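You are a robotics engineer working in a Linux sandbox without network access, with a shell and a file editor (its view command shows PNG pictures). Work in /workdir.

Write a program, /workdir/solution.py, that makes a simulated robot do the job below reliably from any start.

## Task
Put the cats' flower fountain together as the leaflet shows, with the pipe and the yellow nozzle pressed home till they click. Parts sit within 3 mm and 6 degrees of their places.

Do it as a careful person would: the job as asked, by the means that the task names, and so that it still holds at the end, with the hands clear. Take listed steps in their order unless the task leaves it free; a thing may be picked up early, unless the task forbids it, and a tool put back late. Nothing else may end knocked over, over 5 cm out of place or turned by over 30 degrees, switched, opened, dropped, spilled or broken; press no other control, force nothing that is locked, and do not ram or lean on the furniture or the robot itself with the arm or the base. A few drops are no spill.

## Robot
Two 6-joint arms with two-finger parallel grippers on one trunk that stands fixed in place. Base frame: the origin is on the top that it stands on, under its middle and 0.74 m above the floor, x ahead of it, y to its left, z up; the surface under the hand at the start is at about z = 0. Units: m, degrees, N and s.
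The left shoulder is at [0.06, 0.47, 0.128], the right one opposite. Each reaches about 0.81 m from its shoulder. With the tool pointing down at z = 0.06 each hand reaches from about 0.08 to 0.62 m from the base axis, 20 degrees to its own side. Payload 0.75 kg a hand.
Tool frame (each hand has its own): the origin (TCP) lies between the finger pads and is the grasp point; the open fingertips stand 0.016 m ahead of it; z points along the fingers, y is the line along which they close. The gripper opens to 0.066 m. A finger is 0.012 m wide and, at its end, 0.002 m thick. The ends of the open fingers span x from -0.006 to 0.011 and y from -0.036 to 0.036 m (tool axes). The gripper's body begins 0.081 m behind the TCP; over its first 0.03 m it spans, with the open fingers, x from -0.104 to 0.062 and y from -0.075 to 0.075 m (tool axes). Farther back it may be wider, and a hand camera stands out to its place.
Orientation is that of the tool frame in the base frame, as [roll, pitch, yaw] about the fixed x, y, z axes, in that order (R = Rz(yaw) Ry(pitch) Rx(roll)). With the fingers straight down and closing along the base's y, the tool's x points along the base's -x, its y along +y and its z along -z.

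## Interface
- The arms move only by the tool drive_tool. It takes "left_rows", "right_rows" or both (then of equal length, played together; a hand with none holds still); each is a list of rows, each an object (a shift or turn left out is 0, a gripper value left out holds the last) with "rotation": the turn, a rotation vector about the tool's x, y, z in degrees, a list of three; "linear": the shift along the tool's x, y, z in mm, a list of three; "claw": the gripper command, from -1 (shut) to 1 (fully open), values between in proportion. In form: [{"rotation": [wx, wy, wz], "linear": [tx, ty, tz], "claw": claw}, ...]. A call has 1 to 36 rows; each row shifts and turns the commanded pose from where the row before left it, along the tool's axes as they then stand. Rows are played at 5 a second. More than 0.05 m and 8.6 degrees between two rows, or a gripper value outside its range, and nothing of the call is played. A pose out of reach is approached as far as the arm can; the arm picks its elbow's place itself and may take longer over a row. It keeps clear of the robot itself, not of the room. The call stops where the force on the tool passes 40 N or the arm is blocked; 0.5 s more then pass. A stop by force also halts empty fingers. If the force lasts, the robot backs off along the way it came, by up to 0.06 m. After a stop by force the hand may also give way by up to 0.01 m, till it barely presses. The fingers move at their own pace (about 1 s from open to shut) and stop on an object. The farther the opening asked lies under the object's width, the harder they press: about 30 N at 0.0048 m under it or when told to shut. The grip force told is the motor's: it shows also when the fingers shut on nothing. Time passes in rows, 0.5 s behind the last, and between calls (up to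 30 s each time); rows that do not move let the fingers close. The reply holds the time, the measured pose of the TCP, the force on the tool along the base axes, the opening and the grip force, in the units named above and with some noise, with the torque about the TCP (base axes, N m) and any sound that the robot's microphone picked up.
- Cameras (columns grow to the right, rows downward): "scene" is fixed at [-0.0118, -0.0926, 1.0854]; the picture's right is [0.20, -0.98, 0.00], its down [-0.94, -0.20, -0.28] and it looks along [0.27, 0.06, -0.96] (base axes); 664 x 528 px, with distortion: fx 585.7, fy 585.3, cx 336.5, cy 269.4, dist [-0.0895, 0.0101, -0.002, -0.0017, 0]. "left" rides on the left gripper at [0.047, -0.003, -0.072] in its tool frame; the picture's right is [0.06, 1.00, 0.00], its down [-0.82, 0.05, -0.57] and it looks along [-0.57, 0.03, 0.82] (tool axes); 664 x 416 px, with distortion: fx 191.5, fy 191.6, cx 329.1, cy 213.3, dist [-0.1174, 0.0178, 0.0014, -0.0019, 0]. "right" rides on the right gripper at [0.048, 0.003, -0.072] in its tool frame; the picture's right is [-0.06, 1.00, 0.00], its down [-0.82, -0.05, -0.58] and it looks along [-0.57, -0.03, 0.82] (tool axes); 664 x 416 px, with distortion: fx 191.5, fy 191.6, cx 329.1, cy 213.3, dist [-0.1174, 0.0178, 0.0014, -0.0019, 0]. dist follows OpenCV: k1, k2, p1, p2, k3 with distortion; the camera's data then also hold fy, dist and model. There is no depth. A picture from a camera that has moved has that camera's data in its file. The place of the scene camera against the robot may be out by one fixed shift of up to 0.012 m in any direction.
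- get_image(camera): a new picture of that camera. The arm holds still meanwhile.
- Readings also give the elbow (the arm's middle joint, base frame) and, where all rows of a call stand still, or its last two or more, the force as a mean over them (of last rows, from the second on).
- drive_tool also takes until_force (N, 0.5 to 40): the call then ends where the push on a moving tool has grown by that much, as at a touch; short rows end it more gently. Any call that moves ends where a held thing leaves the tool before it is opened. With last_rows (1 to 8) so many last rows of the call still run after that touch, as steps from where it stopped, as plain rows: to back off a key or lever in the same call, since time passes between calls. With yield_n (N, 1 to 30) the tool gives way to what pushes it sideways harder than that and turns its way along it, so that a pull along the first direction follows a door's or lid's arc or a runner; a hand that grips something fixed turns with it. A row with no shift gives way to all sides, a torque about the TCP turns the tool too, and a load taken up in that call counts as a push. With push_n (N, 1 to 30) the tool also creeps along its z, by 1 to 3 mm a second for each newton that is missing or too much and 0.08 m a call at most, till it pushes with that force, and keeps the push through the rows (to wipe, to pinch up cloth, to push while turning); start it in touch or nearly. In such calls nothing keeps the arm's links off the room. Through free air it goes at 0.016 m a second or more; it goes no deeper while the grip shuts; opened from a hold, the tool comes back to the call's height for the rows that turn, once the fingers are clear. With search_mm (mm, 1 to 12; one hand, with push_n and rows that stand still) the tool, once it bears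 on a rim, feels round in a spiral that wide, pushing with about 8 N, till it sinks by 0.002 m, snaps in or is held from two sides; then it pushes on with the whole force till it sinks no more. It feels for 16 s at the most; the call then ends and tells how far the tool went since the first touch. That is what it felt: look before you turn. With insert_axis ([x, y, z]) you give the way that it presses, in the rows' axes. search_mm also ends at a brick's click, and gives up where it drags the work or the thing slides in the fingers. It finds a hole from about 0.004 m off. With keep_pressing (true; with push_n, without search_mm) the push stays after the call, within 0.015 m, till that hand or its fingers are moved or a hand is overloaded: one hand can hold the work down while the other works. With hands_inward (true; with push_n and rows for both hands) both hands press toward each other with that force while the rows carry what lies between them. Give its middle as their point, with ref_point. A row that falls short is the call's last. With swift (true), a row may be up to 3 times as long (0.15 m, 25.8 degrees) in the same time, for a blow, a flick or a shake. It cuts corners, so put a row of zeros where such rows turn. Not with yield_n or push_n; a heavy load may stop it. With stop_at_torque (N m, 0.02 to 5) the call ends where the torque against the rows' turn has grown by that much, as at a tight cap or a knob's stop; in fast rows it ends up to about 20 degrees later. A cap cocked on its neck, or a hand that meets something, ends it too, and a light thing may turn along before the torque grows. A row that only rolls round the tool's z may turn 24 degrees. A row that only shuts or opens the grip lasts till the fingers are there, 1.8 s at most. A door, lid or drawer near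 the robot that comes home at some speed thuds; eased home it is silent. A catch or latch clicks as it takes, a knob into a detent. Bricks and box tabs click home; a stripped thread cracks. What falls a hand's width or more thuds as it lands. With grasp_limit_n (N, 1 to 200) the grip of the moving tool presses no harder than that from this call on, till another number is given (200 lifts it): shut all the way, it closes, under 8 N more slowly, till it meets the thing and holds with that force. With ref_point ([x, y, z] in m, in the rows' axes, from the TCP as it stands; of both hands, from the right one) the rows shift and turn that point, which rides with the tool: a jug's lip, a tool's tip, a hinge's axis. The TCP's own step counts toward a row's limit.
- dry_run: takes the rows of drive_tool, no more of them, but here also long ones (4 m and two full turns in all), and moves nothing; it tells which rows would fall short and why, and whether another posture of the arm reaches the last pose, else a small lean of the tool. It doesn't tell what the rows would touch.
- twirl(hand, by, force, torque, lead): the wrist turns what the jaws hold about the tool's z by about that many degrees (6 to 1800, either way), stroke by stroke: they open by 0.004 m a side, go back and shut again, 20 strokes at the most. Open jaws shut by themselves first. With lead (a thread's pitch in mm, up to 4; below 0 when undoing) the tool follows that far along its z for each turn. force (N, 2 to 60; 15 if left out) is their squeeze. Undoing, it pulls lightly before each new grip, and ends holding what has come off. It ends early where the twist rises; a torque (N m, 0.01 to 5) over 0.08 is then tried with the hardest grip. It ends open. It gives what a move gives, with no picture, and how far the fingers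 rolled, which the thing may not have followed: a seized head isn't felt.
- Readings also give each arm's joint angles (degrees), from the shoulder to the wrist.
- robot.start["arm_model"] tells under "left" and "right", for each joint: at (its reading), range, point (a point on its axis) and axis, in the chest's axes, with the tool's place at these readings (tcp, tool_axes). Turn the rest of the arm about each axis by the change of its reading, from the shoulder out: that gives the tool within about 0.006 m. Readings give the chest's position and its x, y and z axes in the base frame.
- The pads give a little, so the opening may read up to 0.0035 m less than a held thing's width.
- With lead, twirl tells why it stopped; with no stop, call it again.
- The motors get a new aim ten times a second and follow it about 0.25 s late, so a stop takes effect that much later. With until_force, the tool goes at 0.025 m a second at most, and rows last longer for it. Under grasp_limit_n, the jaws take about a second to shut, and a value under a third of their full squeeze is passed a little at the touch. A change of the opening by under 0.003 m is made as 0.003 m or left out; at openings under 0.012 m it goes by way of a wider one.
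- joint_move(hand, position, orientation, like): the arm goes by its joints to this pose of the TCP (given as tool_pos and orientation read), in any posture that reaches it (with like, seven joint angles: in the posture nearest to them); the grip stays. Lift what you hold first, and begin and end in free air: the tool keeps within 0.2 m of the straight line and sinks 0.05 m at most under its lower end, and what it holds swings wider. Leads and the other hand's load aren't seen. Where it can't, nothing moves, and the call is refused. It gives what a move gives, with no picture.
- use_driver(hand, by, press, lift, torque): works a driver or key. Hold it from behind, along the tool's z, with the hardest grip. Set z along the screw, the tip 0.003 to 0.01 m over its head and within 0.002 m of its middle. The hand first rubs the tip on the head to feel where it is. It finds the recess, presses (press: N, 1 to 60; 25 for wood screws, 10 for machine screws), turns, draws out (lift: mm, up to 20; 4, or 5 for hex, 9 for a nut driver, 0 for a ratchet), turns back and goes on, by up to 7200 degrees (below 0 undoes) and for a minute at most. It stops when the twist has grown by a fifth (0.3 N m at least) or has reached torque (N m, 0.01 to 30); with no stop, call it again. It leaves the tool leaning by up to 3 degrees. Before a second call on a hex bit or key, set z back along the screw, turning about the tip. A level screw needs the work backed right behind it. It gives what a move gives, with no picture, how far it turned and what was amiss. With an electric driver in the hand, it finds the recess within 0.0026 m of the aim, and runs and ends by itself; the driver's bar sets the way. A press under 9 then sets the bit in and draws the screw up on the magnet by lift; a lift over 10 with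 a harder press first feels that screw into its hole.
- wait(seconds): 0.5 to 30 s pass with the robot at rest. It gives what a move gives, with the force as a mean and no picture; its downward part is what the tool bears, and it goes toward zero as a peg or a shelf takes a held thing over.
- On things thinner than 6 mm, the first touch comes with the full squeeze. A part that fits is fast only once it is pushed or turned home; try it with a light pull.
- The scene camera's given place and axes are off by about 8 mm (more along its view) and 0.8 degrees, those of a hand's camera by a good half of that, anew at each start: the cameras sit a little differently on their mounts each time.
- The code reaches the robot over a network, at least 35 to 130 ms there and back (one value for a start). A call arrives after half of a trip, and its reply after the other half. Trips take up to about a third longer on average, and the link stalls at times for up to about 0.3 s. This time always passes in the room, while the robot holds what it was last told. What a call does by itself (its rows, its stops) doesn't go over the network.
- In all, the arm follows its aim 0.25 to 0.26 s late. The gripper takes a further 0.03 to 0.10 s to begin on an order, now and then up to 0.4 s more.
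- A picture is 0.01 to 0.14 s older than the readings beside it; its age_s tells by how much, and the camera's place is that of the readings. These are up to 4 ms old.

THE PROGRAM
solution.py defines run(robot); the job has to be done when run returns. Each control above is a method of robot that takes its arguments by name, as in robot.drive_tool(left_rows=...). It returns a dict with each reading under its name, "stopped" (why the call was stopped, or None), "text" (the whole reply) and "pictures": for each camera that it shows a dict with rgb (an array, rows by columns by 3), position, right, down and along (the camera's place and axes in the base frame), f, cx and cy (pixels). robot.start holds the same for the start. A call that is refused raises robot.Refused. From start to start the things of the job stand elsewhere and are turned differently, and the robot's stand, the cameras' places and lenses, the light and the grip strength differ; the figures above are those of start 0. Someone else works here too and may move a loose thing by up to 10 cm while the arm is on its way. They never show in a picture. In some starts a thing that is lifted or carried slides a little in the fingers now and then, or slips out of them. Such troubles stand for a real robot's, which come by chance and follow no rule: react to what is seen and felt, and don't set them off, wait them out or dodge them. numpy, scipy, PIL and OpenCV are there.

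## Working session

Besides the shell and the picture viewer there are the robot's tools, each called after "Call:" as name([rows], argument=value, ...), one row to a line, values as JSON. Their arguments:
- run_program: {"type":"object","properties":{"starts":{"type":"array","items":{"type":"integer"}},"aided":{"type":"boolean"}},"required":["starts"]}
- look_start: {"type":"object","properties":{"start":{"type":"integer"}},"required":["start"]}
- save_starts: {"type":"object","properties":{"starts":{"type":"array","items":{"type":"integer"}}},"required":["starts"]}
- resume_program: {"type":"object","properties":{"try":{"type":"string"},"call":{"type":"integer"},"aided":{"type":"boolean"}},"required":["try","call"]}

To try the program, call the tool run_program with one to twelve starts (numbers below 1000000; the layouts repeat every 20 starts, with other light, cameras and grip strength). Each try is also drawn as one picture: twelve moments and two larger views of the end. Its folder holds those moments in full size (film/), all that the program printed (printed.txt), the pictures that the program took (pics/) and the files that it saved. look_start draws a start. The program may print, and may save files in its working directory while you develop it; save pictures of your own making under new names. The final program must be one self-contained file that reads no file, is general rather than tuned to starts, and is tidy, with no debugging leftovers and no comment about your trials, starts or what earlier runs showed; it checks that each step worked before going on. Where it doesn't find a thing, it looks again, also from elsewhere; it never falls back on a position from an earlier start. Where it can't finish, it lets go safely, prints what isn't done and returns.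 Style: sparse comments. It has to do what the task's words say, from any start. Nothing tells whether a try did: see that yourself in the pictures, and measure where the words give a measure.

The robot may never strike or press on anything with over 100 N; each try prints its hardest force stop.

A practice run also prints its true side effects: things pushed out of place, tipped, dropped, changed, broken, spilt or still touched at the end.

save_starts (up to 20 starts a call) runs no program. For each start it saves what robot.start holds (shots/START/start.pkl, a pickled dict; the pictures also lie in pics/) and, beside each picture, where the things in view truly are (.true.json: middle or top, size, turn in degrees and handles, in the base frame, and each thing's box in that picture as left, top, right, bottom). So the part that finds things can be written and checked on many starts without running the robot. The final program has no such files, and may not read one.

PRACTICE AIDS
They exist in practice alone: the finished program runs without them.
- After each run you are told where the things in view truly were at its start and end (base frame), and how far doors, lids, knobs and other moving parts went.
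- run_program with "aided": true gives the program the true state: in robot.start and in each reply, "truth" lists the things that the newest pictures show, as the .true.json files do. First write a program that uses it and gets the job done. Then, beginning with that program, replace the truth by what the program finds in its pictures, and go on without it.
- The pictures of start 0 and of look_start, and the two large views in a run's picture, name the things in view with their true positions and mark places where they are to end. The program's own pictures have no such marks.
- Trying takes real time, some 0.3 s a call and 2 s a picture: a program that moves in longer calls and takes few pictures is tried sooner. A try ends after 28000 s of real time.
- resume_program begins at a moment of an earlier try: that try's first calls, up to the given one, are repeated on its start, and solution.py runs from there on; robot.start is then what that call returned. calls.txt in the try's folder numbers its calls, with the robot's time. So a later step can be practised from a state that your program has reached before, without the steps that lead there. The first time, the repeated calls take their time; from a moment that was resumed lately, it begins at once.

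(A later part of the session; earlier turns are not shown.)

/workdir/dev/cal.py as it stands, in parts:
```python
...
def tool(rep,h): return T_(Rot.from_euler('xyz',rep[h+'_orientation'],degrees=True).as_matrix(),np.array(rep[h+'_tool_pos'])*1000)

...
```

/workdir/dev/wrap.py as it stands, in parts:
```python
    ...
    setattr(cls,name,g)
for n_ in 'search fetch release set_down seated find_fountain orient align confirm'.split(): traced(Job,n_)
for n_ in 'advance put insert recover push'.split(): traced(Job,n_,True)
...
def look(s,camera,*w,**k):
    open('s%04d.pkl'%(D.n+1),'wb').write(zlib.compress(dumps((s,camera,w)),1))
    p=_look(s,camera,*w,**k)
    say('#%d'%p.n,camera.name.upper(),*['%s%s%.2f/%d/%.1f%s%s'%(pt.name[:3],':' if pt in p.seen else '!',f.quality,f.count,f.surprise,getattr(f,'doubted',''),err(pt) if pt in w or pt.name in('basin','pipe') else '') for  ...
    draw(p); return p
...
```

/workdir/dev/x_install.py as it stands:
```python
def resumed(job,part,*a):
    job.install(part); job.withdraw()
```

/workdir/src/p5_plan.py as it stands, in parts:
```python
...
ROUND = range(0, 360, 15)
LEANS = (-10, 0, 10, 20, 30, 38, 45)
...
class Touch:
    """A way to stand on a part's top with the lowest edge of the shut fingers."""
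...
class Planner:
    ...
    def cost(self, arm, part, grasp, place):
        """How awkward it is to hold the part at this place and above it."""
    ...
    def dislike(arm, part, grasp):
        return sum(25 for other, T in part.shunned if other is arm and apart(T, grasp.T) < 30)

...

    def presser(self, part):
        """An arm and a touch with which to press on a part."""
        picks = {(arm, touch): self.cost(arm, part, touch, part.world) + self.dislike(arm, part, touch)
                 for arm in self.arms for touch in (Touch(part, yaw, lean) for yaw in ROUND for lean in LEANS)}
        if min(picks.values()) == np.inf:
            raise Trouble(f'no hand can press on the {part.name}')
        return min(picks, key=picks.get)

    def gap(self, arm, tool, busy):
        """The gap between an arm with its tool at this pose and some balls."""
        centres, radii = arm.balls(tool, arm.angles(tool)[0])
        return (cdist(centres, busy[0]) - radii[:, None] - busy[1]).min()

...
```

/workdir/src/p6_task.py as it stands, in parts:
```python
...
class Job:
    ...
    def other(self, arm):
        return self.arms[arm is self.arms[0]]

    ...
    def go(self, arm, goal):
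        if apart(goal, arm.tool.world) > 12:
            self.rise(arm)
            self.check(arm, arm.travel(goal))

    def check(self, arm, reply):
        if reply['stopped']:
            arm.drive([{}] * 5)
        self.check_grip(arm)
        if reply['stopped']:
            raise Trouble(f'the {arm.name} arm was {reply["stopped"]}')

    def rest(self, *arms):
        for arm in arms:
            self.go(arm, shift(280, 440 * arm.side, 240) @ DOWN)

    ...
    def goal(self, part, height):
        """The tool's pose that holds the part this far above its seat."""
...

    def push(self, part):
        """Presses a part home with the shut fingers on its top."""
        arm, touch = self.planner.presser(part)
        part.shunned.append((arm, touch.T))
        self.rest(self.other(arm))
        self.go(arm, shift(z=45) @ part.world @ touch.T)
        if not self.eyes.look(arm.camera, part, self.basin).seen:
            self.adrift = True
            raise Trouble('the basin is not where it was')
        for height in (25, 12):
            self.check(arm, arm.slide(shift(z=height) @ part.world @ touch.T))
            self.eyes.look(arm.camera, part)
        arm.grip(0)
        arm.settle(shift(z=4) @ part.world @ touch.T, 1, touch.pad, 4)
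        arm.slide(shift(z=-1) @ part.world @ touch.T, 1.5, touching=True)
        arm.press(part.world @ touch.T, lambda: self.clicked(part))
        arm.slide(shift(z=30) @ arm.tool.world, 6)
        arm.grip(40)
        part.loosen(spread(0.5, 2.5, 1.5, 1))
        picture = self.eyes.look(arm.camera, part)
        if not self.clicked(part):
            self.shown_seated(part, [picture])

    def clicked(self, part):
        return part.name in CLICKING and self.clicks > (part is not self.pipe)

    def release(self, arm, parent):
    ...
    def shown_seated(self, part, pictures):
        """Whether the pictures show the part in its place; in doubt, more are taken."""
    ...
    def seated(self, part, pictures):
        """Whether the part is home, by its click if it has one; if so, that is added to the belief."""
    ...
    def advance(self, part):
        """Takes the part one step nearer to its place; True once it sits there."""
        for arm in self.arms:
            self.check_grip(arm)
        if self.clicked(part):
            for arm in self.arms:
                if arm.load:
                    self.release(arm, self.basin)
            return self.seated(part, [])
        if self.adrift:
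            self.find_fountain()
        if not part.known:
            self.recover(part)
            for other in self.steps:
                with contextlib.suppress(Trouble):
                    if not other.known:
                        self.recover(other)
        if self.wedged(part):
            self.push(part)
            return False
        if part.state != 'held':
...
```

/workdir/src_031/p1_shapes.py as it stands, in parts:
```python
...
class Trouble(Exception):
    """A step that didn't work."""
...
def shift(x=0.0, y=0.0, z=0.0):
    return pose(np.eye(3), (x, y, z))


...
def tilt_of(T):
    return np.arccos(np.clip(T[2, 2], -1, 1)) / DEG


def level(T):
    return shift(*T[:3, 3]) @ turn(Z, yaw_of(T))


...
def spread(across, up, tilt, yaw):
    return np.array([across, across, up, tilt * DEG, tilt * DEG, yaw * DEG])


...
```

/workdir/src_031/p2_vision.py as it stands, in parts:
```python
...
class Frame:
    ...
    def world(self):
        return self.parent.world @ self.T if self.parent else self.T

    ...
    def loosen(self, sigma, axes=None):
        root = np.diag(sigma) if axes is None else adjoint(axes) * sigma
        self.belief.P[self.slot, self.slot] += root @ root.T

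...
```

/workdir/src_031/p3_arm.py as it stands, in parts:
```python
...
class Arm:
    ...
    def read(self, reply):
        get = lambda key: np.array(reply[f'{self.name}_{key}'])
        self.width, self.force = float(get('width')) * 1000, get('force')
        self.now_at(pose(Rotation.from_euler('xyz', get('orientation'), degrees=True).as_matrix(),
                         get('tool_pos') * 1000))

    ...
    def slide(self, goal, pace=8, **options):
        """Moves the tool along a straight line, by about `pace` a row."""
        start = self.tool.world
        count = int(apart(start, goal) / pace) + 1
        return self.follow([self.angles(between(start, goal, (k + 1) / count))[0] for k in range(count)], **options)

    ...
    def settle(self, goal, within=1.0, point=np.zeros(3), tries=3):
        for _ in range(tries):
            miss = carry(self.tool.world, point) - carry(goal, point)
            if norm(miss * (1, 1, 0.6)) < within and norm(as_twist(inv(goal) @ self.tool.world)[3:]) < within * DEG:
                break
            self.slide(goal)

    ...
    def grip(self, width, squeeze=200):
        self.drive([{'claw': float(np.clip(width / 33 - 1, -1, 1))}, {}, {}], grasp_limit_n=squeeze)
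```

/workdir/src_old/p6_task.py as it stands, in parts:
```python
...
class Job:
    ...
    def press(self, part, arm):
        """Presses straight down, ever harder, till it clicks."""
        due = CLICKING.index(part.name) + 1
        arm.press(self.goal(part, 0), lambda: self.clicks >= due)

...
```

```bash
cd /workdir && sed -n 1,310p src/p1_shapes.py
```

```text
"""Puts the flower fountain together: pump, sponge, pipe, holder, filters, cover, flower, nozzle.

Lengths are in mm. One Kalman filter holds the arms' errors, the cameras' mounts and the parts'
poses; it is fed by fitting the parts' edges in the pictures.
"""
import contextlib
import functools
import itertools

import cv2
import numpy as np
from scipy.spatial.distance import cdist
from scipy.spatial.transform import Rotation

DEG = np.pi / 180
X, Y, Z = np.eye(3)
ONE = np.eye(4)
norm = np.linalg.norm


class Trouble(Exception):
    """A step that didn't work."""


# ---------------------------------------------------------------- geometry

def pose(rotation, place):
    T = np.eye(4)
    T[:3, :3], T[:3, 3] = rotation, place
    return T


def shift(x=0.0, y=0.0, z=0.0):
    return pose(np.eye(3), (x, y, z))


def spin(vector):
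    return cv2.Rodrigues(np.array(vector, float))[0]


def turn(axis, degrees):
    return pose(spin(axis * degrees * DEG), 0)


def as_pose(twist):
    return pose(spin(twist[3:]), twist[:3])


def as_poses(twists):
    T = np.tile(ONE, (len(twists), 1, 1))
    T[:, :3, :3], T[:, :3, 3] = Rotation.from_rotvec(twists[:, 3:]).as_matrix(), twists[:, :3]
    return T


def as_twist(T):
    return np.concatenate([T[:3, 3], Rotation.from_matrix(T[:3, :3]).as_rotvec()])


def inv(T):
    return pose(T[:3, :3].T, -T[:3, :3].T @ T[:3, 3])


def carry(T, points):
    return points @ T[:3, :3].T + T[:3, 3]


def skew(v):
    return np.array([[0, -v[2], v[1]], [v[2], 0, -v[0]], [-v[1], v[0], 0]])


def adjoint(T):
    A = np.zeros((6, 6))
    A[:3, :3] = A[3:, 3:] = T[:3, :3]
    A[:3, 3:] = skew(T[:3, 3]) @ T[:3, :3]
    return A


def wrap(angle, period=360):
    return (angle + period / 2) % period - period / 2


def yaw_of(T):
    return np.arctan2(T[1, 0] - T[0, 1], T[0, 0] + T[1, 1]) / DEG


def tilt_of(T):
    return np.arccos(np.clip(T[2, 2], -1, 1)) / DEG


def level(T):
    return shift(*T[:3, 3]) @ turn(Z, yaw_of(T))


def apart(A, B):
    change = as_twist(inv(A) @ B)
    return norm(change[:3]) + 100 * norm(change[3:])


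def angle_about(axis, a, b):
    return np.arctan2(axis @ skew(a) @ b, a @ b - (axis @ a) * (axis @ b))


def spread(across, up, tilt, yaw):
    return np.array([across, across, up, tilt * DEG, tilt * DEG, yaw * DEG])


# ---------------------------------------------------------------- shapes

# Log colour as (red - green, blue - green, green), and how far each may stray.
COLOURS = {
    'blue': ((-0.20, 0.11, 5.2), (0.14, 0.14, 1.0)),
    'green': ((-0.30, -0.72, 5.4), (0.22, 0.35, 1.0)),
    'teal': ((-0.50, 0.02, 5.3), (0.24, 0.20, 1.0)),
    'orange': ((0.50, -0.55, 5.1), (0.17, 0.25, 1.0)),
    'yellow': ((0.06, -1.00, 5.5), (0.20, 0.40, 1.0)),
    'grey': ((0.00, -0.02, 5.4), (0.14, 0.17, 0.9)),
    'white': ((0.02, -0.05, 5.6), (0.16, 0.18, 0.5)),
    'slate': ((0.00, 0.00, 4.15), (0.13, 0.16, 0.7)),
}
KEYS = list(COLOURS) + ['dark', 'light', 'any']


class Block:
    """An upright prism with rounded corners, hollow if it has a wall.

    Its edges, by letter: t top outline against what lies behind, c crease of the top, b bottom
    outline, v sides, o whole top outline, f and n its far and near half, u whole underside. The key
    tells what lies inside them. Seen at a slope under `gloss`, a side only mirrors its surroundings.
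    `facing` tells how far upward the surface faces below and above the top edge, as on a dome.
    """

    def __init__(self, half, radius, heights, edges='', key='any', at=(0, 0), wall=0, solid=True, trust=1, gloss=0,
                 facing=(0, 90)):
        self.half, self.radius, self.heights, self.trust = np.array(half, float), radius, heights, trust
        self.facing = np.array(facing) * DEG
        self.kinds, self.key, self.at, self.wall, self.solid, self.gloss = edges, key, np.array(at, float), wall, solid, gloss
        angles = np.arange(24) * 15 * DEG
        sides = np.column_stack([np.cos(angles), np.sin(angles), np.zeros(24)])
        self.normals = np.vstack([sides, Z, -Z])
        reach = sides[:, :2] @ self.at + abs(sides[:, :2]) @ (self.half - radius) + radius
        self.offsets = np.concatenate([reach, [heights[1], -heights[0]]])

    def outline(self, pitch):
        """Points round the block and their outward normals, anticlockwise."""
        points, normals = [], []
        core = self.half - self.radius
        corners = [core * s for s in ((1, 1), (-1, 1), (-1, -1), (1, -1))]
        for k, corner in enumerate(corners):
            count = max(3, round(self.radius * np.pi / 2 / pitch)) if self.radius else 0
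            for angle in (k + (np.arange(count) + 0.5) / max(count, 1)) * np.pi / 2:
                normals.append([np.cos(angle), np.sin(angle), 0])
                points.append(corner + self.radius * np.array(normals[-1][:2]))
            side = corners[(k + 1) % 4] - corner
            count = round(norm(side) / pitch)
            for t in 0.04 + 0.92 * (np.arange(count) + 0.5) / max(count, 1):
                normals.append([(0, 1, 0), (-1, 0, 0), (0, -1, 0), (1, 0, 0)][k])
                points.append(corner + t * side + self.radius * np.array(normals[-1][:2]))
        return np.column_stack([np.array(points) + self.at, np.zeros(len(points))]), np.array(normals, float)

    def edges(self, pitch):
        """Rows of point, tangent, two directions from which it shows, key and trust."""
        low, high = self.heights
        key, plain = KEYS.index(self.key), KEYS.index('any')
        rows, graze = [], self.gloss * Z
        for p, n in zip(*self.outline(pitch)):
            t, top, foot = skew(Z) @ n, p + high * Z, p + low * Z
            below, above = (np.cos(angle) * n + np.sin(angle) * Z for angle in self.facing)
            cases = {'t': [(top, t, above, -below, key), (top, -t, below, -above, key)], 'c': [(top, t, Z, n, plain)],
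                     'b': [(foot, t, n - graze, Z, key), (foot, -t, -Z, -n, key)], 'o': [(top, t, Z, Z, key)],
                     'f': [(top, t, Z, -n, key)], 'n': [(top, t, Z, n, key)], 'u': [(foot, -t, -Z, -Z, key)], 'v': []}
            rows += [case for kind in self.kinds for case in cases[kind]]
        if 'v' in self.kinds:
            step = 20 if self.radius else 90
            count = max(3, round((high - low) / pitch))
            for angle in np.arange(step / 2, 360, step):
                a, n, b = (turn(Z, angle + k * step / 2)[:3, 0] for k in (-1, 0, 1))
                p = np.append(self.at + np.sign(n[:2].round(6)) * (self.half - self.radius), 0) + self.radius * n
                for z in low + (high - low) * (np.arange(count) + 0.5) / count:
                    rows += [(p + z * Z, Z, a - graze, -b, key), (p + z * Z, -Z, b - graze, -a, key)]
        return np.array([np.hstack([*row, self.trust]) for row in rows]).reshape(-1, 14)

    def hides(self, points, eye, margin):
        toward = (eye - points) @ self.normals.T
        toward[abs(toward) < 1e-9] = 1e-9
        room = self.offsets + margin - points @ self.normals.T

        def span(room):
            t = room / toward
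            return np.where(toward < 0, t, 0).max(1).clip(0), np.where(toward > 0, t, 1).min(1)

        enter, leave = span(room)
        if not self.wall:
            return enter < leave
        first, last = span(room + np.concatenate([np.full(24, -2 * margin - self.wall), [1e3, 0]]))
        return (enter < leave) & ((first > enter + 1e-6) | (last < leave - 1e-6))

    def distance(self, points):
        d = abs(points[:, :2] - self.at) - (self.half - self.radius)
        flat = norm(d.clip(0), axis=1) + d.max(1).clip(None, 0) - self.radius
        if self.wall:
            flat = np.maximum(flat, -flat - self.wall)
        tall = np.maximum(points[:, 2] - self.heights[1], self.heights[0] - points[:, 2])
        return np.hypot(flat.clip(0), tall.clip(0)) + np.maximum(flat, tall).clip(None, 0)


def disc(radius, heights, *args, **options):
    return Block((radius, radius), radius, heights, *args, **options)


def hole(radius, height, at=(0, 0)):
    return disc(radius, (height, height), 'o', 'dark', at=at, solid=False)


def fence(x, half, height):
    return [Block(half, 0, (height, height), 'f', 'dark', at=(x, 0), solid=False, trust=0.5),
            Block(np.add(half, 2.2), 0, (0, height), 'n', 'light', at=(x, 0), wall=2.2, trust=0.3)]


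class Shape:
    """A part's model.

    `anchor` gives the height and size of a patch of its colour, `period` the turn that leaves it
    alike, and `falls` the directions in it that may point up after a fall.
    """

    def __init__(self, blocks, colour, anchor, period, pitch=2.5, keep=None, falls=()):
        self.colour, self.anchor, self.period = colour, anchor, period
        self.solids = [block for block in blocks if block.solid]
        edges = np.vstack([block.edges(pitch) for block in blocks])
        self.edges = edges if keep is None else edges[keep(edges)]
        self.hull = np.vstack([block.outline(10)[0] + z * Z for block in self.solids for z in block.heights])
        self.middle = self.hull[:, 2].max() / 2 * Z
        self.size = norm(self.hull - self.middle, axis=1).max()
        self.rests = [ONE] + [self.resting(np.array(up) / norm(up)) for up in falls]

    def resting(self, up):
        axis = np.cross(up, Z) if up[:2].any() else X
        T = turn(axis / norm(axis), np.arccos(up[2]) / DEG) @ shift(*-self.middle)
        return shift(z=-self.lowest(T)) @ T

    def lowest(self, T):
        return carry(T, self.hull)[:, 2].min()

    def hides(self, points, eye, margin):
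        return np.any([block.hides(points, eye, margin) for block in self.solids], axis=0)

    def distance(self, points):
        return np.min([block.distance(points) for block in self.solids], axis=0)


SHAPES = {
    'basin': Shape([Block((100, 80), 15.3, (0, 85), 'tv', 'blue', wall=3.5),
                    Block((96.6, 76.6), 12, (85, 85), 'f', 'dark', solid=False),
                    Block((95.7, 75.7), 11, (85.4, 85.4), 'n', 'dark', solid=False),
                    *fence(8, (21.2, 18.2), 13.2), *fence(46.8, (12.1, 18.2), 13.2)], 'blue', (45, 70), 360, 4),
    'cover': Shape([Block((100, 80), 16.3, (7, 10.2), 't', 'green'), disc(19, (10, 28), 'c'), hole(7, 28),
                    Block((95, 75), 12, (0, 7)),
                    *[Block((1.9, 11), 0, (10.2, 10.2), 'o', 'dark', at=at, solid=False)
                      for at in itertools.product((-78.2, 78.2), (-36.1, 0, 36.1))]], 'green', (10, 70), 180, 4),
    'holder': Shape([Block((93.5, 73.5), 13, (0, 3.9), 'tb', 'grey'), disc(13.6, (4, 27), 'c'), hole(7, 27),
                     *fence(-56.5, (29.2, 61.2), 9), *fence(56.5, (29.2, 61.2), 9)], 'grey', (4, 65), 180, 5),
    'filter': Shape([Block((28, 60), 0, (0, 8.5), 'tb', 'white'),
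                     Block((6.5, 13.5), 0, (8.5, 23.5), 'tbcv', 'teal')], 'teal', (20, 7), 180, 3),
    'pump': Shape([Block((20, 17), 0, (0, 30), 'tbcv', 'slate', gloss=0.22), disc(10, (30, 41), 'o', 'light', at=(-8, 0)),
                   hole(6.5, 41, (-8, 0))], 'slate', (22, 14), 360, falls=(X, -X, Y, -Y, -Z)),
    'sponge': Shape([Block((11, 17), 0, (0, 30), 'tbcv', 'orange')], 'orange', (20, 10), 180, falls=(X, Y)),
    'squeezed sponge': Shape([Block((11, 13), 0, (0, 30), 'tbc', 'orange')], 'orange', (20, 10), 180, 2,
                             keep=lambda edges: abs(edges[:, 4]) > 0.5, falls=[X]),
    'flower': Shape([*[disc(9.5, (13, 17), 't', 'white', at=turn(Z, a)[:2, 0] * 18.6) for a in range(0, 360, 60)],
                     disc(10, (0, 18)), disc(17, (13, 16)), hole(6.4, 18)], 'white', (17, 22), 60,
                    keep=lambda edges: abs(np.hypot(edges[:, 0], edges[:, 1]) - 13) > 5.5, falls=[(0, 0.62, 0.79)]),
    'nozzle': Shape([disc(10.8, (0, 14), 'tbv', 'yellow', facing=(0, 40)), disc(6.5, (0, 0), 'u', 'dark', solid=False),
                     disc(9.3, (14, 15.8), 't', 'yellow', facing=(40, 65)),
                     disc(5.5, (14, 17.5), 't', 'yellow', facing=(65, 90))],
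                    'yellow', (10, 7), 0, 2, falls=(Y, -Z, (0, 0.87, -0.5))),
    'pipe': Shape([disc(5.8, (0, 11), 'bv', 'dark'), disc(6.1, (11, 97), 'tv', 'grey'), hole(3.7, 98)],
                  'grey', (65, 5), 0, falls=[Y]),
    'cup': Shape([disc(11, (0, 20))], None, (0, 0), 0),
    'tray': Shape([Block((145, 145), 0, (0, 17), 'b', 'dark', wall=5),
                   *[Block((half, half), 0, (z, z), edges, key, solid=False)
                     for half, z, edges, key in ((141, 18, 'f', 'dark'), (141, 5, 'f', 'light'), (145, 18, 'n', 'light'))]],
                  None, (0, 0), 90, 10),
}


def finger_lines(width, side):
    """The end of a finger, its inner edge and its outer edge, each by two points in the tool frame."""
    lines = np.array([[(8.2, 0, 16), (-1.6, 0, 16)], [(-1.6, 0, 16), (-21.85, 5.7, -40)],
                      [(19.7, 25.7, -40), (8.2, 2, 16)]])
    return (lines + width / 2 * Y) * (1, side, 1)


def finger_edges(width):
    rows = []
    for side in (1, -1):
        for (a, b), span in zip(finger_lines(width, side), ((0.2, 0.8, 5), (0.08, 0.7, 14), (0.55, 0.95, 14))):
            rows += [np.hstack([a + t * (b - a), side * (b - a) / norm(b - a), -Z, -Z, KEYS.index('dark'), 1])
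                     for t in np.linspace(*span)]
    return np.array(rows)


@functools.lru_cache
def hand_points(width):
    """Points on the fingers, on the gripper's body and on its camera, in the tool frame."""
    fingers = [(x, side * (width / 2 + y), 16 - back)
               for back in (0, 5, 10, 16, 23, 31, 40, 48, 56, 66, 76, 86) for side in (1, -1)
               for x in (8.2 + 0.21 * back, 3 - 0.07 * back, -1.6 - 0.36 * back) for y in (0, 2 + 0.42 * back)]
    body = itertools.product(np.linspace(-104, 25, 12), np.linspace(-75, 75, 13), (-78, -111))
    camera = itertools.product((34, 45, 56, 68), np.linspace(-24, 24, 5), (-63, -80, -100))
    return np.array(fingers + list(body) + list(camera))
```

```bash
cd /workdir && cat dev/tr.sh; ls runs/033_start221 | grep ck_; sed -n '/== push nozzle/,$p' runs/033_start221/trace.txt | cut -c1-260 | head -50
```

```text
#!/bin/bash
# tr.sh run from to keep-regex : trace lines by call number, only the fits of the named parts
python3 - "$@" <<'P'
import sys,re,glob
run=glob.glob('/workdir/runs/'+sys.argv[1])[0]; a,b=int(sys.argv[2]),int(sys.argv[3]); keep=sys.argv[4].split(',') if len(sys.argv)>4 else None; n=0
for l in open(run+'/trace.txt'):
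    m=re.match(r'#(\d+)',l)
    if m: n=int(m.group(1))
    if not a<=n<=b or re.match(r'(left|right|chest)',l): continue
    if keep: l=re.sub(r' (bas|pum|spo|pip|hol|fil|cov|flo|noz)[:!][\d./]+(\([^)]*\))?',lambda m:m.group(0) if m.group(1) in keep else '',l)
    l=re.sub(r"'insert_axis': \[[^]]*\]",'',l).replace("; the commanded pose is now the measured one",'').replace("{'grasp_limit_n': 200}",'grip'); l=re.sub(r"'stopped in row[^}]*","",l); l=re.sub(r' +',' ',l).replace('[ ','[')
    print(l.rstrip()[:300])
P
ck_100_advance.pkl
ck_115_put.pkl
ck_128_insert.pkl
ck_149_advance.pkl
ck_149_push.pkl
ck_170_advance.pkl
ck_186_put.pkl
ck_201_insert.pkl
ck_229_advance.pkl
ck_245_put.pkl
ck_256_insert.pkl
ck_267_advance.pkl
ck_27_advance.pkl
ck_282_put.pkl
ck_291_insert.pkl
ck_302_advance.pkl
ck_317_put.pkl
ck_330_insert.pkl
ck_354_advance.pkl
ck_369_put.pkl
ck_383_insert.pkl
ck_401_advance.pkl
ck_416_put.pkl
ck_41_put.pkl
ck_431_insert.pkl
ck_445_advance.pkl
ck_445_push.pkl
ck_463_advance.pkl
ck_50_insert.pkl
ck_63_advance.pkl
ck_77_put.pkl
ck_87_insert.pkl
== push nozzle call 445
#446 t716.7 l 19  [ 283.4  434.2  242.5] F [-0.3 -1.6 -4.8] w35.7  
#447 t721.3 r 20  [288.8 -29.9 208.4] F [ -6.9 -11.9  -5.1] w40.9  
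#448 RIGHT cov:0.99/208/1.9 flo:0.93/48/0.6 noz:0.95/46/1.6(-0.6 1.1 -0.6 y0.0 t1/0)
#449 t723.4 r 6  [282.4 -29.8 183.4] F [  7.5  12.8   3.8] w40.9  
#450 RIGHT cov:0.97/187/1.1 flo:0.93/47/0.8 noz:0.96/46/2.0(-0.5 1.0 -0.7 y0.0 t1/0)
#451 t725.0 r 4  [283.2 -32.1 171.3] F [  6.3  11.9   2.0] w40.9  
#452 RIGHT cov:0.97/177/1.0 flo:0.94/42/0.8 noz:0.98/46/1.5(-0.5 1.0 -0.6 y0.0 t2/0)
#453 t726.8 r 3 grip [283.5 -32.6 170.7] F [  6.5  12.2   2.0] w0.0  
#454 t728.2 r 4  [283.3 -32.2 164.3] F [  7.2  12.0   1.7] w0.0  
#455 t730.0 r 6  [283.3 -31.2 162.1] F [ 4.7  9.6  7.1] w0.0  
#456 t731.4 r 4  [282.9 -33.6 162.0] F [-3.4 -6.4  2.5] w0.0  
#457 t732.8 r 4  [283.6 -34.2 160.9] F [-1.7 -5.1  6.1] w0.0  
#458 t734.2 r 4  [283.7 -33.6 160.2] F [-1.7 -5.4  9.7] w0.0  
#459 t735.6 r 4  [283.9 -33.2 157.6] F [-1.4 -4.6 12.1] w0.0  HEARD snap
#460 t737.0 r 4  [284.0 -33.0 157.6] F [ 3.3  6.4  1.7] w0.0  
#461 t739.0 r 7  [283.6 -32.8 187.9] F [-0.2 -0.1 -4.2] w0.0  
#462 t740.8 r 3 grip [283.4 -32.4 189.4] F [ 1.6  1.1 -4.1] w40.1  
#463 RIGHT cov:0.96/192/1.1 flo:0.96/45/2.4 noz:0.93/29/2.5(-0.3 1.5 -1.9 y0.0 t3/12)
== advance -> False
== advance nozzle call 463
== seated nozzle [] call 463
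== seated -> True
== advance -> True
#464 t746.7 r 25  [ 274.1 -445.0  240.1] F [ 5.3  1.4  4.4] w40.1  
```

```bash
cd /workdir && cp -r src src_033 && python3 - <<'E'
import re
p='src/p5_plan.py'; s=open(p).read()
old=s[s.index('    def presser(self, part):'):s.index('    def gap(self, arm, tool, busy):')]
new='''    def easiest(self, part, place, ways):
        """The arm and the way that suit best to get at a part in the fountain."""
        picks = {(arm, way): self.cost(arm, part, way, place) + self.dislike(arm, part, way) for arm in self.arms for way in ways}
        if min(picks.values()) == np.inf:
            raise Trouble(f'no hand can get at the {part.name}')
        return min(picks, key=picks.get)

'''
s=s.replace(old,new); open(p,'w').write(s)
p='src/p6_task.py'; s=open(p).read()
old=s[s.index('    def push(self, part):'):s.index('    def clicked(self, part):')]
new='''    def hover(self, arm, part, opening, goal):
        """Brings a hand to just above a pose on a part in the fountain, which `goal` gives as it is now believed."""
        self.rest(self.other(arm))
        self.go(arm, shift(z=45) @ goal())
        arm.grip(opening)
        if not self.eyes.look(arm.camera, part, self.basin).seen:
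            self.adrift = True
            raise Trouble('the basin is not where it was')
        for height in (25, 12):
            self.check(arm, arm.slide(shift(z=height) @ goal()))
            self.eyes.look(arm.camera, part)

    def push(self, part):
        """Presses a part home with the shut fingers on its top."""
        arm, touch = self.planner.easiest(part, part.world, [Touch(part, yaw, lean) for yaw in ROUND for lean in LEANS])
        part.shunned.append((arm, touch.T))
        self.hover(arm, part, 40, lambda: part.world @ touch.T)
        arm.grip(0)
        arm.settle(shift(z=4) @ part.world @ touch.T, 1, touch.pad, 4)
        arm.slide(shift(z=-1) @ part.world @ touch.T, 1.5, touching=True)
        arm.press(part.world @ touch.T, lambda: self.clicked(part))
        arm.slide(shift(z=30) @ arm.tool.world, 6)
        arm.grip(40)
        part.loosen(spread(0.7, 2.5, 70 / part.shape.size, 1), shift(*part.shape.middle))
        picture = self.eyes.look(arm.camera, part)
        if not self.clicked(part):
            self.shown_seated(part, [picture])

    def straighten(self, part):
        """Sets a part upright that has clicked in aslant, by shutting the fingers on it."""
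        def upright():
            return level(part.world @ shift(*part.shape.middle)) @ shift(*-part.shape.middle)

        grasps = self.planner.grasps(part, False).values()
        for grasp in grasps:
            grasp.cost += 100 * abs(np.cross((upright() @ grasp.T)[:3, 1], part.world[:3, 2])[2])
        arm, grasp = self.planner.easiest(part, upright(), grasps)
        self.hover(arm, part, grasp.opening, lambda: upright() @ grasp.T)
        arm.settle(upright() @ grasp.T, 0.8, grasp.pad, 4)
        self.eyes.look(arm.camera, part)
        arm.settle(upright() @ grasp.T, 0.8, grasp.pad)
        arm.grip(0)
        arm.grip(grasp.opening)
        part.loosen(spread(0.7, 0.5, 5, 1), shift(*part.shape.middle))
        self.eyes.look(arm.camera, part)
        arm.slide(shift(z=30) @ arm.tool.world, 6)
        self.eyes.look(arm.camera, part)

'''
s=s.replace(old,new)
old=s[s.index('        if self.clicked(part):\n            for arm'):s.index('        if self.adrift:\n            self.find')]
new='''        if self.clicked(part):
            for arm in self.arms:
                if arm.load:
                    self.release(arm, self.basin)
            for _ in range(3):
                if part.name == 'nozzle' and part.known and tilt_of(part.world) > 3.5:
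                    self.straighten(part)
            return self.seated(part, [])
'''
s=s.replace(old,new)
open(p,'w').write(s)
E
sed -i "s/for n_ in 'search fetch release/for n_ in 'straighten search fetch release/" dev/wrap.py
python3 dev/build.py 033_220:511,033_221:445,033_222:507,033_227:458 dev/x_install.py
```

```text
/workdir/runs/033_start220/ck_511_advance.pkl 838.4
/workdir/runs/033_start221/ck_445_advance.pkl 710.5
/workdir/runs/033_start222/ck_507_advance.pkl 798.2
/workdir/runs/033_start227/ck_458_advance.pkl 720.0
```

Call:
resume_program(try="033_start221", call=445, aided=true)

```text
start 221: the program ran to its end; ended at 821 s after 75 calls; force stops 0; side effects: none; picture: runs/034_start221/film.png
truly, at the start (base frame, m): fountain basin middle [0.28, -0.03, 0.043], turned -154.0 degrees; fountain pump middle [0.259, 0.357, 0.026], turned -90.0 degrees; intake sponge middle [0.259, 0.29, 0.02], turned -90.0 degrees; filter holder middle [0.391, -0.375, 0.019], turned -83.0 degrees; carbon filter middle [0.25, -0.325, 0.017], turned 7.0 degrees; carbon filter middle [0.268, -0.46, 0.017], turned 7.0 degrees; fountain cover middle [0.392, 0.292, 0.019], turned -90.0 degrees; fountain flower middle [0.263, 0.162, 0.014], turned -90.0 degrees; riser pipe middle [0.258, 0.23, 0.054], turned -90.0 degrees; yellow nozzle middle [0.363, 0.152, 0.014], turned -90.0 degrees; flower fountain tray middle [0.344, 0.264, 0.013], turned -90.0 degrees; flower fountain leaflet middle [0.614, 0.025, 0.133], turned -93.0 degrees; flower fountain tray middle [0.346, -0.381, 0.008], turned -83.0 degrees; green shorts middle [0.364, 0.562, 0.036], its own corners (two of the hem, then the upper outer ends) [[0.404, 0.61, 0.005], [0.294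, 0.591, 0.005], [0.277, 0.613, 0.03], [0.407, 0.653, 0.009]], the middle of its top edge [0.279, 0.57, 0.049], 19% lying open; clothes basket middle [0.355, 0.56, 0.043], turned -90.0 degrees
truly, at the end (base frame, m): fountain basin middle [0.28, -0.03, 0.043], turned -154.0 degrees; filter holder middle [0.28, -0.03, 0.068], turned 26.0 degrees; carbon filter middle [0.331, -0.005, 0.07], turned -154.0 degrees; carbon filter middle [0.229, -0.055, 0.07], turned 26.0 degrees; fountain cover middle [0.28, -0.03, 0.093], turned -154.0 degrees; fountain flower middle [0.28, -0.031, 0.116], turned -33.0 degrees; yellow nozzle middle [0.28, -0.031, 0.136], turned -108.0 degrees; flower fountain tray middle [0.346, -0.381, 0.008], turned -83.0 degrees; green shorts middle [0.364, 0.562, 0.036], its own corners (two of the hem, then the upper outer ends) [[0.404, 0.61, 0.005], [0.294, 0.591, 0.005], [0.277, 0.613, 0.03], [0.407, 0.653, 0.009]], the middle of its top edge [0.279, 0.57, 0.049], 19% lying open; clothes basket middle [0.355, 0.56, 0.043], turned -90.0 degrees; flower fountain tray middle [0.344, 0.264, 0.013], turned -90.0 degrees
calls 520 t 820.6 cpu 11
```

```bash
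cd /workdir && cut -c1-220 runs/034_start221/trace.txt
```

```text
== advance nozzle call 445
== push nozzle call 445
#446 t716.7 l 19  [ 283.2  433.6  241.7] F [ 0.8 -1.7 -5.0] w35.7  
#447 t721.3 r 20  [288.5 -30.0 207.7] F [ -8.0 -11.9  -5.0] w40.9  
#448 t722.5 r 3 grip [288.6 -29.9 207.8] F [ -7.4 -11.3  -4.8] w40.9  
#449 RIGHT cov:0.99/208/1.7 flo:0.92/48/1.0 noz:0.88/46/1.6(-0.5 1.1 -0.6 y0.0 t1/0)
#450 t724.6 r 6  [281.2 -29.0 182.5] F [  7.8  12.6   3.2] w40.9  
#451 RIGHT cov:0.95/184/1.0 flo:0.93/48/1.0 noz:0.86/46/1.4(-0.5 1.0 -0.6 y0.0 t1/0)
#452 t726.2 r 4  [284.3 -31.7 171.7] F [  7.4  14.2   2.8] w40.9  
#453 RIGHT cov:0.95/178/0.7 flo:0.88/44/0.8 noz:0.96/46/1.3(-0.5 1.0 -0.6 y0.0 t1/0)
#454 t728.2 r 3 grip [284.2 -32.3 172.3] F [  7.0  11.9   2.8] w0.0  
#455 t729.6 r 4  [283.2 -32.7 165.3] F [  6.6  11.8   1.8] w0.0  
#456 t730.8 r 3  [283.4 -32.0 165.1] F [ 0.7  2.2  1.7] w0.0  
#457 t732.8 r 7  [282.9 -31.0 162.1] F [ 2.4  3.9  5.8] w0.0  
#458 t734.2 r 4  [281.6 -34.7 161.5] F [-4.5 -8.2  1.8] w0.0  
#459 t735.6 r 4  [282.2 -33.5 161.6] F [-1.5 -3.0  7.9] w0.0  
#460 t737.0 r 4  [282.3 -33.2 160.7] F [-2.4 -3.8  9.1] w0.0  
#461 t738.4 r 4  [283.1 -33.1 157.6] F [-1.0 -5.5 10.1] w0.0  HEARD snap
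#462 t739.8 r 4  [282.4 -33.5 158.1] F [-1.6 -4.5 -1.8] w0.0  
#463 t742.0 r 8  [281.9 -33.4 188.3] F [ 0.6  0.5 -4.7] w0.0  
#464 t743.6 r 3 grip [283.0 -34.3 190.2] F [ 1.4  0.8 -3.5] w40.1  
#465 RIGHT cov:0.95/194/0.6 flo:0.91/46/2.3 noz:0.86/34/2.4(-0.4 1.3 -0.6 y0.0 t9/10)
== advance -> False
== advance nozzle call 465
== straighten nozzle call 465
#466 t750.0 r 21  [285.8 -33.7 192.4] F [ -5.8 -13.6  -4.9] w40.1  
#467 t751.5 r 3 grip [286.0 -33.2 192.4] F [-2.7 -5.6 -1.2] w35.9  
#468 RIGHT cov:0.98/180/1.6 flo:0.91/53/2.7 noz:0.92/37/1.5(-0.6 1.6 -1.5 y0.0 t7/10)
#469 t753.6 r 6  [287.6 -35.5 167.4] F [  5.7  11.2   3.7] w35.9  
#470 RIGHT cov:0.96/160/2.0 flo:0.92/47/2.3 noz:0.92/37/1.4(-0.6 1.6 -1.6 y0.0 t8/10)
#471 t755.1 r 4  [286.2 -33.8 155.4] F [ 2.9  5.7  2.6] w35.9  
#472 RIGHT cov:0.96/159/2.4 flo:0.94/38/2.1 noz:0.97/36/1.3(-0.6 1.6 -1.4 y0.0 t8/10)
#473 t756.7 r 4  [287.0 -36.5 141.1] F [-1.5 -1.2  2.0] w35.9  
#474 t757.9 r 3  [286.6 -34.0 143.6] F [-2.1 -6.8 -0.7] w35.9  
#475 t759.1 r 3  [287.7 -34.9 142.5] F [  4.7  12.0   3.1] w35.9  
#476 t760.3 r 3  [286.9 -35.2 141.8] F [  6.6  12.9   1.8] w35.9  
#477 RIGHT cov:0.92/145/1.2 flo:0.93/33/3.0 noz:0.87/38/1.2(-0.6 1.6 -1.2 y0.0 t8/10)
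#478 t761.7 r 3  [287.2 -35.1 143.6] F [-3.1 -5.8 -3.2] w35.9  
#479 t763.3 r 3 grip [287.2 -33.9 144.7] F [ 1.4  3.1  0.4] w21.5  
#480 t764.7 r 3 grip [287.2 -33.2 144.8] F [ 1.7  5.7  1.0] w35.3  
#481 RIGHT cov:0.96/145/2.1 flo:0.97/32/1.0 noz:0.97/37/1.2(-0.4 1.3 -1.1 y0.0 t11/9)
#482 t767.2 r 8  [286.7 -32.7 171.9] F [-3.7 -8.2 -5.2] w35.3  
#483 RIGHT cov:0.94/166/1.7 flo:0.91/44/1.2 noz:0.84/36/1.7(-0.6 1.4 -1.1 y0.0 t11/9)
== straighten nozzle call 483
#484 t774.8 r 26  [282.7 -34.0 191.3] F [-1.4 -3.4 -5.2] w35.3  
#485 t776.0 r 3 grip [282.7 -33.9 191.7] F [-0.2 -2.2 -4.3] w35.3  
#486 RIGHT cov:0.99/187/1.6 flo:0.88/53/1.1 noz:0.95/31/2.7*0.69(-0.3 1.2 -1.0 y0.0 t11/9)
#487 t778.1 r 6  [283.9 -35.1 165.7] F [  5.5  14.6   2.4] w35.3  
#488 RIGHT cov:0.99/166/0.7 flo:0.90/42/1.0 noz:0.86/34/1.2(-0.6 1.3 -1.4 y0.0 t12/9)
#489 t779.8 r 4  [283.3 -34.7 154.5] F [  5.9  10.4   1.6] w35.3  
#490 RIGHT cov:0.99/158/0.9 flo:0.92/35/0.8 noz:0.97/32/0.5(-0.7 1.4 -1.6 y0.0 t12/9)
#491 t781.5 r 4  [282.4 -34.2 143.2] F [ 2.0  3.4  3.5] w35.3  
#492 RIGHT cov:0.99/151/1.2 flo:0.95/32/0.6 noz:0.93/34/0.6(-0.7 1.4 -1.5 y0.0 t12/9)
#493 t783.0 r 3  [283.1 -33.8 143.7] F [-1.3 -2.2 -1.0] w35.3  
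#494 t784.8 r 3 grip [283.4 -33.3 143.7] F [-1.8 -2.0  0.5] w21.1  
#495 t786.2 r 3 grip [283.1 -34.3 143.8] F [-3.9 -9.6 -2.2] w36.1  
#496 RIGHT cov:0.99/152/1.6 flo:0.95/31/1.2 noz:0.96/34/0.7(-1.0 1.4 -1.3 y0.0 t11/9)
#497 t788.7 r 8  [283.2 -34.3 173.9] F [ -5.2 -11.0  -4.9] w36.1  
#498 RIGHT cov:0.99/171/0.8 flo:0.86/44/1.5 noz:0.88/35/1.1(-0.8 1.4 -1.2 y0.0 t12/9)
== straighten nozzle call 498
#499 t795.5 r 23  [286.3 -33.5 190.1] F [ -6.4 -12.8  -6.3] w36.1  
#500 t796.7 r 3 grip [286.5 -33.4 190.1] F [-1.9 -3.4 -0.2] w36.1  
#501 RIGHT cov:0.99/177/1.0 flo:0.90/55/0.6 noz:0.95/38/2.1*0.75(-1.1 1.4 -1.0 y0.0 t10/9)
#502 t798.9 r 6  [285.5 -33.8 165.3] F [  7.7  12.7   3.3] w36.1  
#503 RIGHT cov:0.96/163/0.9 flo:0.93/41/0.8 noz:0.91/34/1.0(-0.8 1.5 -1.6 y0.0 t10/9)
#504 t800.6 r 4  [286.6 -34.8 153.7] F [  5.5  12.9   1.8] w36.1  
#505 RIGHT cov:0.91/159/1.4 flo:0.93/36/1.0 noz:0.97/33/1.2(-0.8 1.5 -1.6 y0.0 t10/9)
#506 t802.3 r 4  [285.7 -34.0 143.5] F [ 2.0  2.7  2.5] w36.1  
#507 t803.5 r 3  [285.5 -34.2 143.5] F [-5.1 -9.5 -3.1] w36.1  
#508 t804.6 r 3  [287.0 -34.0 144.5] F [ -4.9 -10.2  -1.9] w36.1  
#509 t805.9 r 3  [286.5 -33.2 142.5] F [ 2.8  2.6  3.5] w36.1  
#510 RIGHT cov:0.95/138/0.9 flo:0.95/33/0.8 noz:0.97/34/1.7(-0.8 1.5 -1.4 y0.0 t11/9)
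#511 t807.3 r 3  [286.5 -33.4 144.1] F [ -5.0 -11.2  -2.7] w36.1  
#512 t808.5 r 3  [287.5 -33.6 143.8] F [ 4.8  9.5  2.2] w36.1  
#513 t809.7 r 3  [286.8 -34.5 140.1] F [  6.3  14.8   0.8] w36.1  
#514 t811.1 r 3 grip [286.0 -34.8 140.1] F [ 2.5  6.9  0.5] w21.7  
#515 t812.5 r 3 grip [285.6 -34.8 140.3] F [ 2.5  6.4 -1.4] w35.7  
#516 RIGHT cov:0.89/144/1.3 flo:0.94/28/3.0 noz:0.94/34/0.7(-0.7 1.8 -1.4 y0.0 t14/9)
#517 t815.0 r 8  [284.9 -36.1 170.2] F [-0.2 -1.2 -5.6] w35.7  
#518 RIGHT cov:0.94/170/1.0 flo:0.89/42/2.2 noz:0.89/35/1.5(-0.9 1.7 -1.3 y0.0 t13/9)
== seated nozzle [] call 518
== seated -> True
== advance -> True
#519 t816.4 r 3  [284.5 -36.2 175.2] F [ -5.8 -11.1  -4.7] w35.7  
#520 t820.6 r 18  [ 273.4 -447.2  240.2] F [-1.5  2.0 -5.9] w35.7  
```

```bash
cd /workdir && bash dev/tr.sh 031_start203 486 515 noz | cut -c1-200; ls runs | tail -22; cut -c1-200 runs/032_start203/trace.txt | head -60
```

```text
#486 t819.7 l 3 grip [376.7 148.5 23.5] F [1.9 -1.3 5.0] w21.1
#487 t821.7 l 7 [376.4 147.8 47.5] F [0.4 -1.0 -5.2] w21.1
#488 LEFT noz:0.96/23/0.7(10.8 2.1 -0.5 y0.0 t1/0)
#489 t824.3 l 9 [379.5 150.0 170.3] F [0.1 -0.5 -4.9] w21.1
== plan nozzle [326.8 -39.8 126.0]/-6 call 489
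== put nozzle left call 489
#490 t829.7 r 18 [222.6 -180.3 248.3] F [1.1 -0.3 3.8] w41.0
#491 RIGHT noz!0.55/18/0.2
#492 t832.8 l 11 [311.5 -49.1 173.6] F [-5.0 13.0 -3.6] w21.1
#493 LEFT noz:0.92/23/0.6(11.5 1.1 1.1 y0.0 t1/1)
#494 RIGHT noz:0.88/19/0.4(11.5 1.0 1.0 y0.0 t1/1)
#495 t834.6 l 3 [313.3 -48.0 166.0] F [6.6 -14.5 2.1] w21.1
#496 LEFT noz:0.92/23/0.5(11.5 1.0 0.1 y0.0 t0/0)
#497 RIGHT noz:0.91/19/0.4(11.5 1.0 0.1 y0.0 t0/0)
#498 t836.4 l 3 [311.3 -49.0 159.6] F [0.4 -1.1 1.8] w21.1
#499 LEFT noz:0.84/23/0.4(11.4 0.9 0.2 y0.0 t0/0)
#500 RIGHT noz:0.86/18/0.4(11.4 0.9 0.1 y0.0 t0/0)
== align nozzle left 12.5 call 500
#501 t839.1 l 8 [313.3 -48.5 159.0] F [0.1 -2.3 4.3] w21.1
 miss [1.3 0.5 0.9]
#502 t841.3 l 8 [312.9 -48.5 157.7] F [-2.9 3.5 0.3] w21.1
 miss [0.9 0.6 -0.4]
#503 t843.5 l 8 [311.8 -49.2 158.3] F [1.1 -2.8 2.9] w21.1
 miss [-0.1 -0.1 0.2]
== insert nozzle left [left,right] 0 call 503
#504 t845.1 l 5 [311.5 -49.5 154.8] F [-2.4 3.1 1.0] w21.1
#505 t846.5 l 4 [311.9 -50.0 154.3] F [2.8 -7.1 3.7] w21.1
#506 t848.3 l 6 [312.5 -51.2 153.1] F [2.1 -4.3 8.2] w21.1
#507 t849.7 l 4 [310.5 -47.7 152.3] F [-2.9 5.8 4.4] w21.1
#508 t851.0 l 4 [310.8 -48.5 151.8] F [-1.2 2.7 8.4] w21.1
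#509 t852.4 l 4 [311.2 -48.8 151.3] F [0.3 0.6 12.3] w21.1
#510 t853.8 l 4 [311.3 -49.3 150.9] F [0.7 -1.8 16.1] w21.1
#511 t855.2 l 4 [311.7 -49.4 150.0] F [-1.8 4.8 17.1] w21.1
#512 t856.6 l 4 [312.1 -49.9 149.3] F [-0.2 1.8 19.9] w21.1
#513 t858.0 l 4 [312.1 -49.8 146.1] F [-0.4 3.7 19.9] w21.1
#514 t859.4 l 4 [312.1 -50.7 144.2] F [-1.6 3.5 24.6] w20.8
#515 t860.8 l 4 [312.3 -51.0 144.1] F [-0.6 0.6 33.3] w20.8
031_start197
031_start198
031_start199
031_start202
031_start203
031_start205
031_start209
031_start212
032_start203
033_start220
033_start221
033_start222
033_start224
033_start226
033_start227
033_start229
033_start231
033_start233
033_start235
033_start237
033_start238
034_start221
== advance nozzle call 489
== plan nozzle [326.8 -39.8 126.0]/-6 call 489
== put nozzle left call 489
#490 t829.9 r 18  [ 222.1 -180.5  248.9] F [ 1.9 -2.0  4.1] w41.0  
#491 RIGHT bas:0.89/38/0.6(11.8 1.2 -0.5 y0.3 t0/0) pip!0.49/26/0.4(10.9 0.6 0.1 y0.0 t0/0) cov:0.93/173/1.4 flo:0.66/36/1.3 noz:0.72/26/1.7
#492 t833.0 l 11  [311.6 -48.3 174.6] F [-5.0 12.9 -3.4] w21.1  
#493 LEFT pip!0.59/23/0.8(10.9 0.6 0.1 y0.0 t0/0) cov:0.96/180/1.1(11.5 1.1 -0.2 y0.4 t0/0) flo:0.94/33/0.5(11.4 0.7 0.1 y-0.2 t0/0) noz:0.92/23/0.5(11.7 0.4 0.6 y0.0 t1/0)
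#494 RIGHT bas:0.84/39/0.8(11.8 1.2 -0.5 y0.3 t0/0) pip!0.54/26/0.5(10.9 0.6 0.1 y0.0 t0/0) cov:0.91/172/1.0(11.6 1.0 -0.2 y0.3 t0/0) flo:0.78/35/1.0(11.4 0.6 0.1 y-0.2 t0/0) noz:0.78/19/0.3(11.8 1.4 
#495 t834.8 l 3  [312.2 -48.4 169.0] F [-1.7  1.1  3.1] w21.1  
#496 LEFT cov:0.96/176/2.8(11.6 1.1 -0.2 y0.3 t0/0) flo:0.87/31/1.1(11.4 0.6 0.1 y-0.2 t0/0) noz:0.87/22/0.6(11.5 1.2 1.0 y0.0 t0/0)
#497 RIGHT bas:0.84/39/0.7(11.8 1.2 -0.5 y0.3 t0/0) pip:0.62/26/0.4(10.9 0.6 0.1 y0.0 t0/0) cov:0.89/172/0.8(11.6 1.0 -0.2 y0.3 t0/0) flo:0.68/35/0.7(11.5 0.5 0.0 y-0.2 t0/0) noz:0.81/19/0.5(11.5 1.1 
#498 t836.7 l 4  [312.2 -48.7 159.3] F [ 1.0 -1.6  3.3] w21.1  
#499 LEFT cov:0.98/166/2.5(11.6 1.0 -0.2 y0.3 t0/0) flo:0.92/25/0.7(11.4 0.6 0.0 y-0.2 t0/0) noz:0.95/22/0.4(11.5 1.0 0.5 y0.0 t0/0)
#500 RIGHT bas:0.83/39/0.7(11.8 1.2 -0.5 y0.3 t0/0) cov:0.88/171/1.0(11.6 1.0 -0.2 y0.3 t0/0) flo:0.65/31/1.0(11.5 0.5 0.0 y-0.1 t0/0) noz:0.85/19/0.6(11.5 0.9 0.5 y0.0 t0/0)
== align nozzle left 12.5 call 500
#501 t839.4 l 8  [313.2 -49.1 158.0] F [ 0.8 -2.0  3.8] w21.1  
   miss [ 1.1 -0.2 -0.1]
#502 t841.6 l 8  [312.4 -48.4 156.8] F [-1.9  2.7  1.1] w21.1  
   miss [ 0.2  0.5 -1.3]
== insert nozzle left [left,right] 0 call 502
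#503 t843.2 l 5  [313.0 -49.1 154.5] F [  5.4 -11.2   1.6] w21.1  
#504 t844.8 l 5  [312.9 -49.5 153.8] F [  5.5 -12.7   4.8] w21.1  
#505 t846.8 l 7  [312.9 -50.6 152.4] F [ 3.8 -7.6  9.3] w21.1  
#506 t848.1 l 4  [310.8 -46.2 151.8] F [-3.4  5.7  4.6] w21.1  
#507 t849.5 l 4  [311.4 -47.5 151.6] F [-3.1  6.4  6.9] w21.1  
#508 t850.9 l 4  [311.4 -48.0 151.4] F [-3.2  5.1 11.8] w21.1  
#509 t852.3 l 4  [311.6 -49.0 150.8] F [-2.4  4.6 14.2] w21.1  
#510 t853.7 l 4  [312.2 -49.5 150.3] F [ 1.1 -4.8 20.0] w21.1  
#511 t855.1 l 4  [312.1 -49.4 150.0] F [  0.6   0.7  20.7] w21.1  
#512 t856.5 l 4  [312.3 -49.4 147.0] F [-0.8  0.5 21.3] w21.1  
#513 t857.9 l 4  [312.0 -49.7 144.0] F [ 0.6 -3.5 28.0] w21.1  
#514 t859.3 l 4  [312.3 -50.2 143.8] F [-2.2  2.6 31.3] w21.1  
#515 t860.7 l 4  [312.4 -50.3 143.8] F [ 1.6 -1.9 35.9] w21.1  
#516 t862.1 l 4  [312.3 -50.4 144.6] F [-0.7  1.3  0.4] w21.1  
#517 LEFT cov:0.97/156/3.6 noz:0.95/19/0.5(12.0 -0.1 -0.0 y0.0 t1/2)
#518 RIGHT bas:0.75/38/0.7(11.8 1.2 -0.5 y0.3 t0/0) cov:0.90/169/2.2 flo!0.53/20/0.7
== insert -> True
== release left basin call 518
#519 t864.0 l 4  [312.2 -50.5 144.7] F [-1.6  2.6 -2.2] w21.1  
#520 t865.3 l 3 grip [312.8 -50.3 144.8] F [ 0.4  0.6 -0.4] w35.9  
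#521 t867.5 l 8  [313.1 -51.1 173.5] F [ 0.2 -0.9 -5.1] w35.9  
#522 LEFT cov:0.99/187/1.1 flo:0.91/32/0.6 noz:0.93/45/1.3(12.4 -0.4 0.1 y0.0 t1/1)
#523 t869.0 l 3  [313.7 -51.5 182.5] F [-4.1 10.3 -4.0] w35.9  
#524 LEFT cov:0.99/196/1.2 flo:0.94/32/0.5 noz:0.96/45/1.0(12.4 -0.3 0.1 y0.0 t2/1)
== seated nozzle [pic,pic] call 524
== seated -> False
== advance -> False
== advance nozzle call 524
== push nozzle call 524
#525 t875.0 l 20  [ 268.3  442.1  238.2] F [ 0.5 -0.9  1.1] w35.9  
#526 t879.6 r 20  [313.1 -36.4 203.1] F [ -7.9 -12.5  -6.2] w41.0  
#527 RIGHT cov:1.00/200/2.0 flo:0.94/52/1.8 noz:0.98/46/1.7(12.4 -0.3 0.2 y0.0 t0/1)
#528 t881.4 r 5  [310.2 -39.0 181.6] F [  7.9  14.2   2.3] w41.0  
#529 RIGHT cov:0.99/188/2.0 flo:0.94/53/1.2 noz:0.98/46/1.7(12.4 -0.3 0.3 y0.0 t2/1)
#530 t883.0 r 4  [311.6 -39.9 172.3] F [  7.3  13.3   2.3] w41.0  
#531 RIGHT cov:0.98/182/1.3 flo:0.91/46/1.2 noz:0.98/46/1.5(12.4 -0.3 0.3 y0.0 t3/1)
#532 t884.8 r 3 grip [311.6 -40.1 172.5] F [ 5.6  9.4  1.2] w0.0  
#533 t886.2 r 4  [312.0 -39.9 165.2] F [  6.4  13.2   3.1] w0.0  
#534 t888.0 r 6  [311.4 -39.9 162.6] F [  6.8  11.2   3.9] w0.0  
#535 t889.4 r 4  [310.5 -41.2 162.5] F [-1.6 -1.4  4.4] w0.0  
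```

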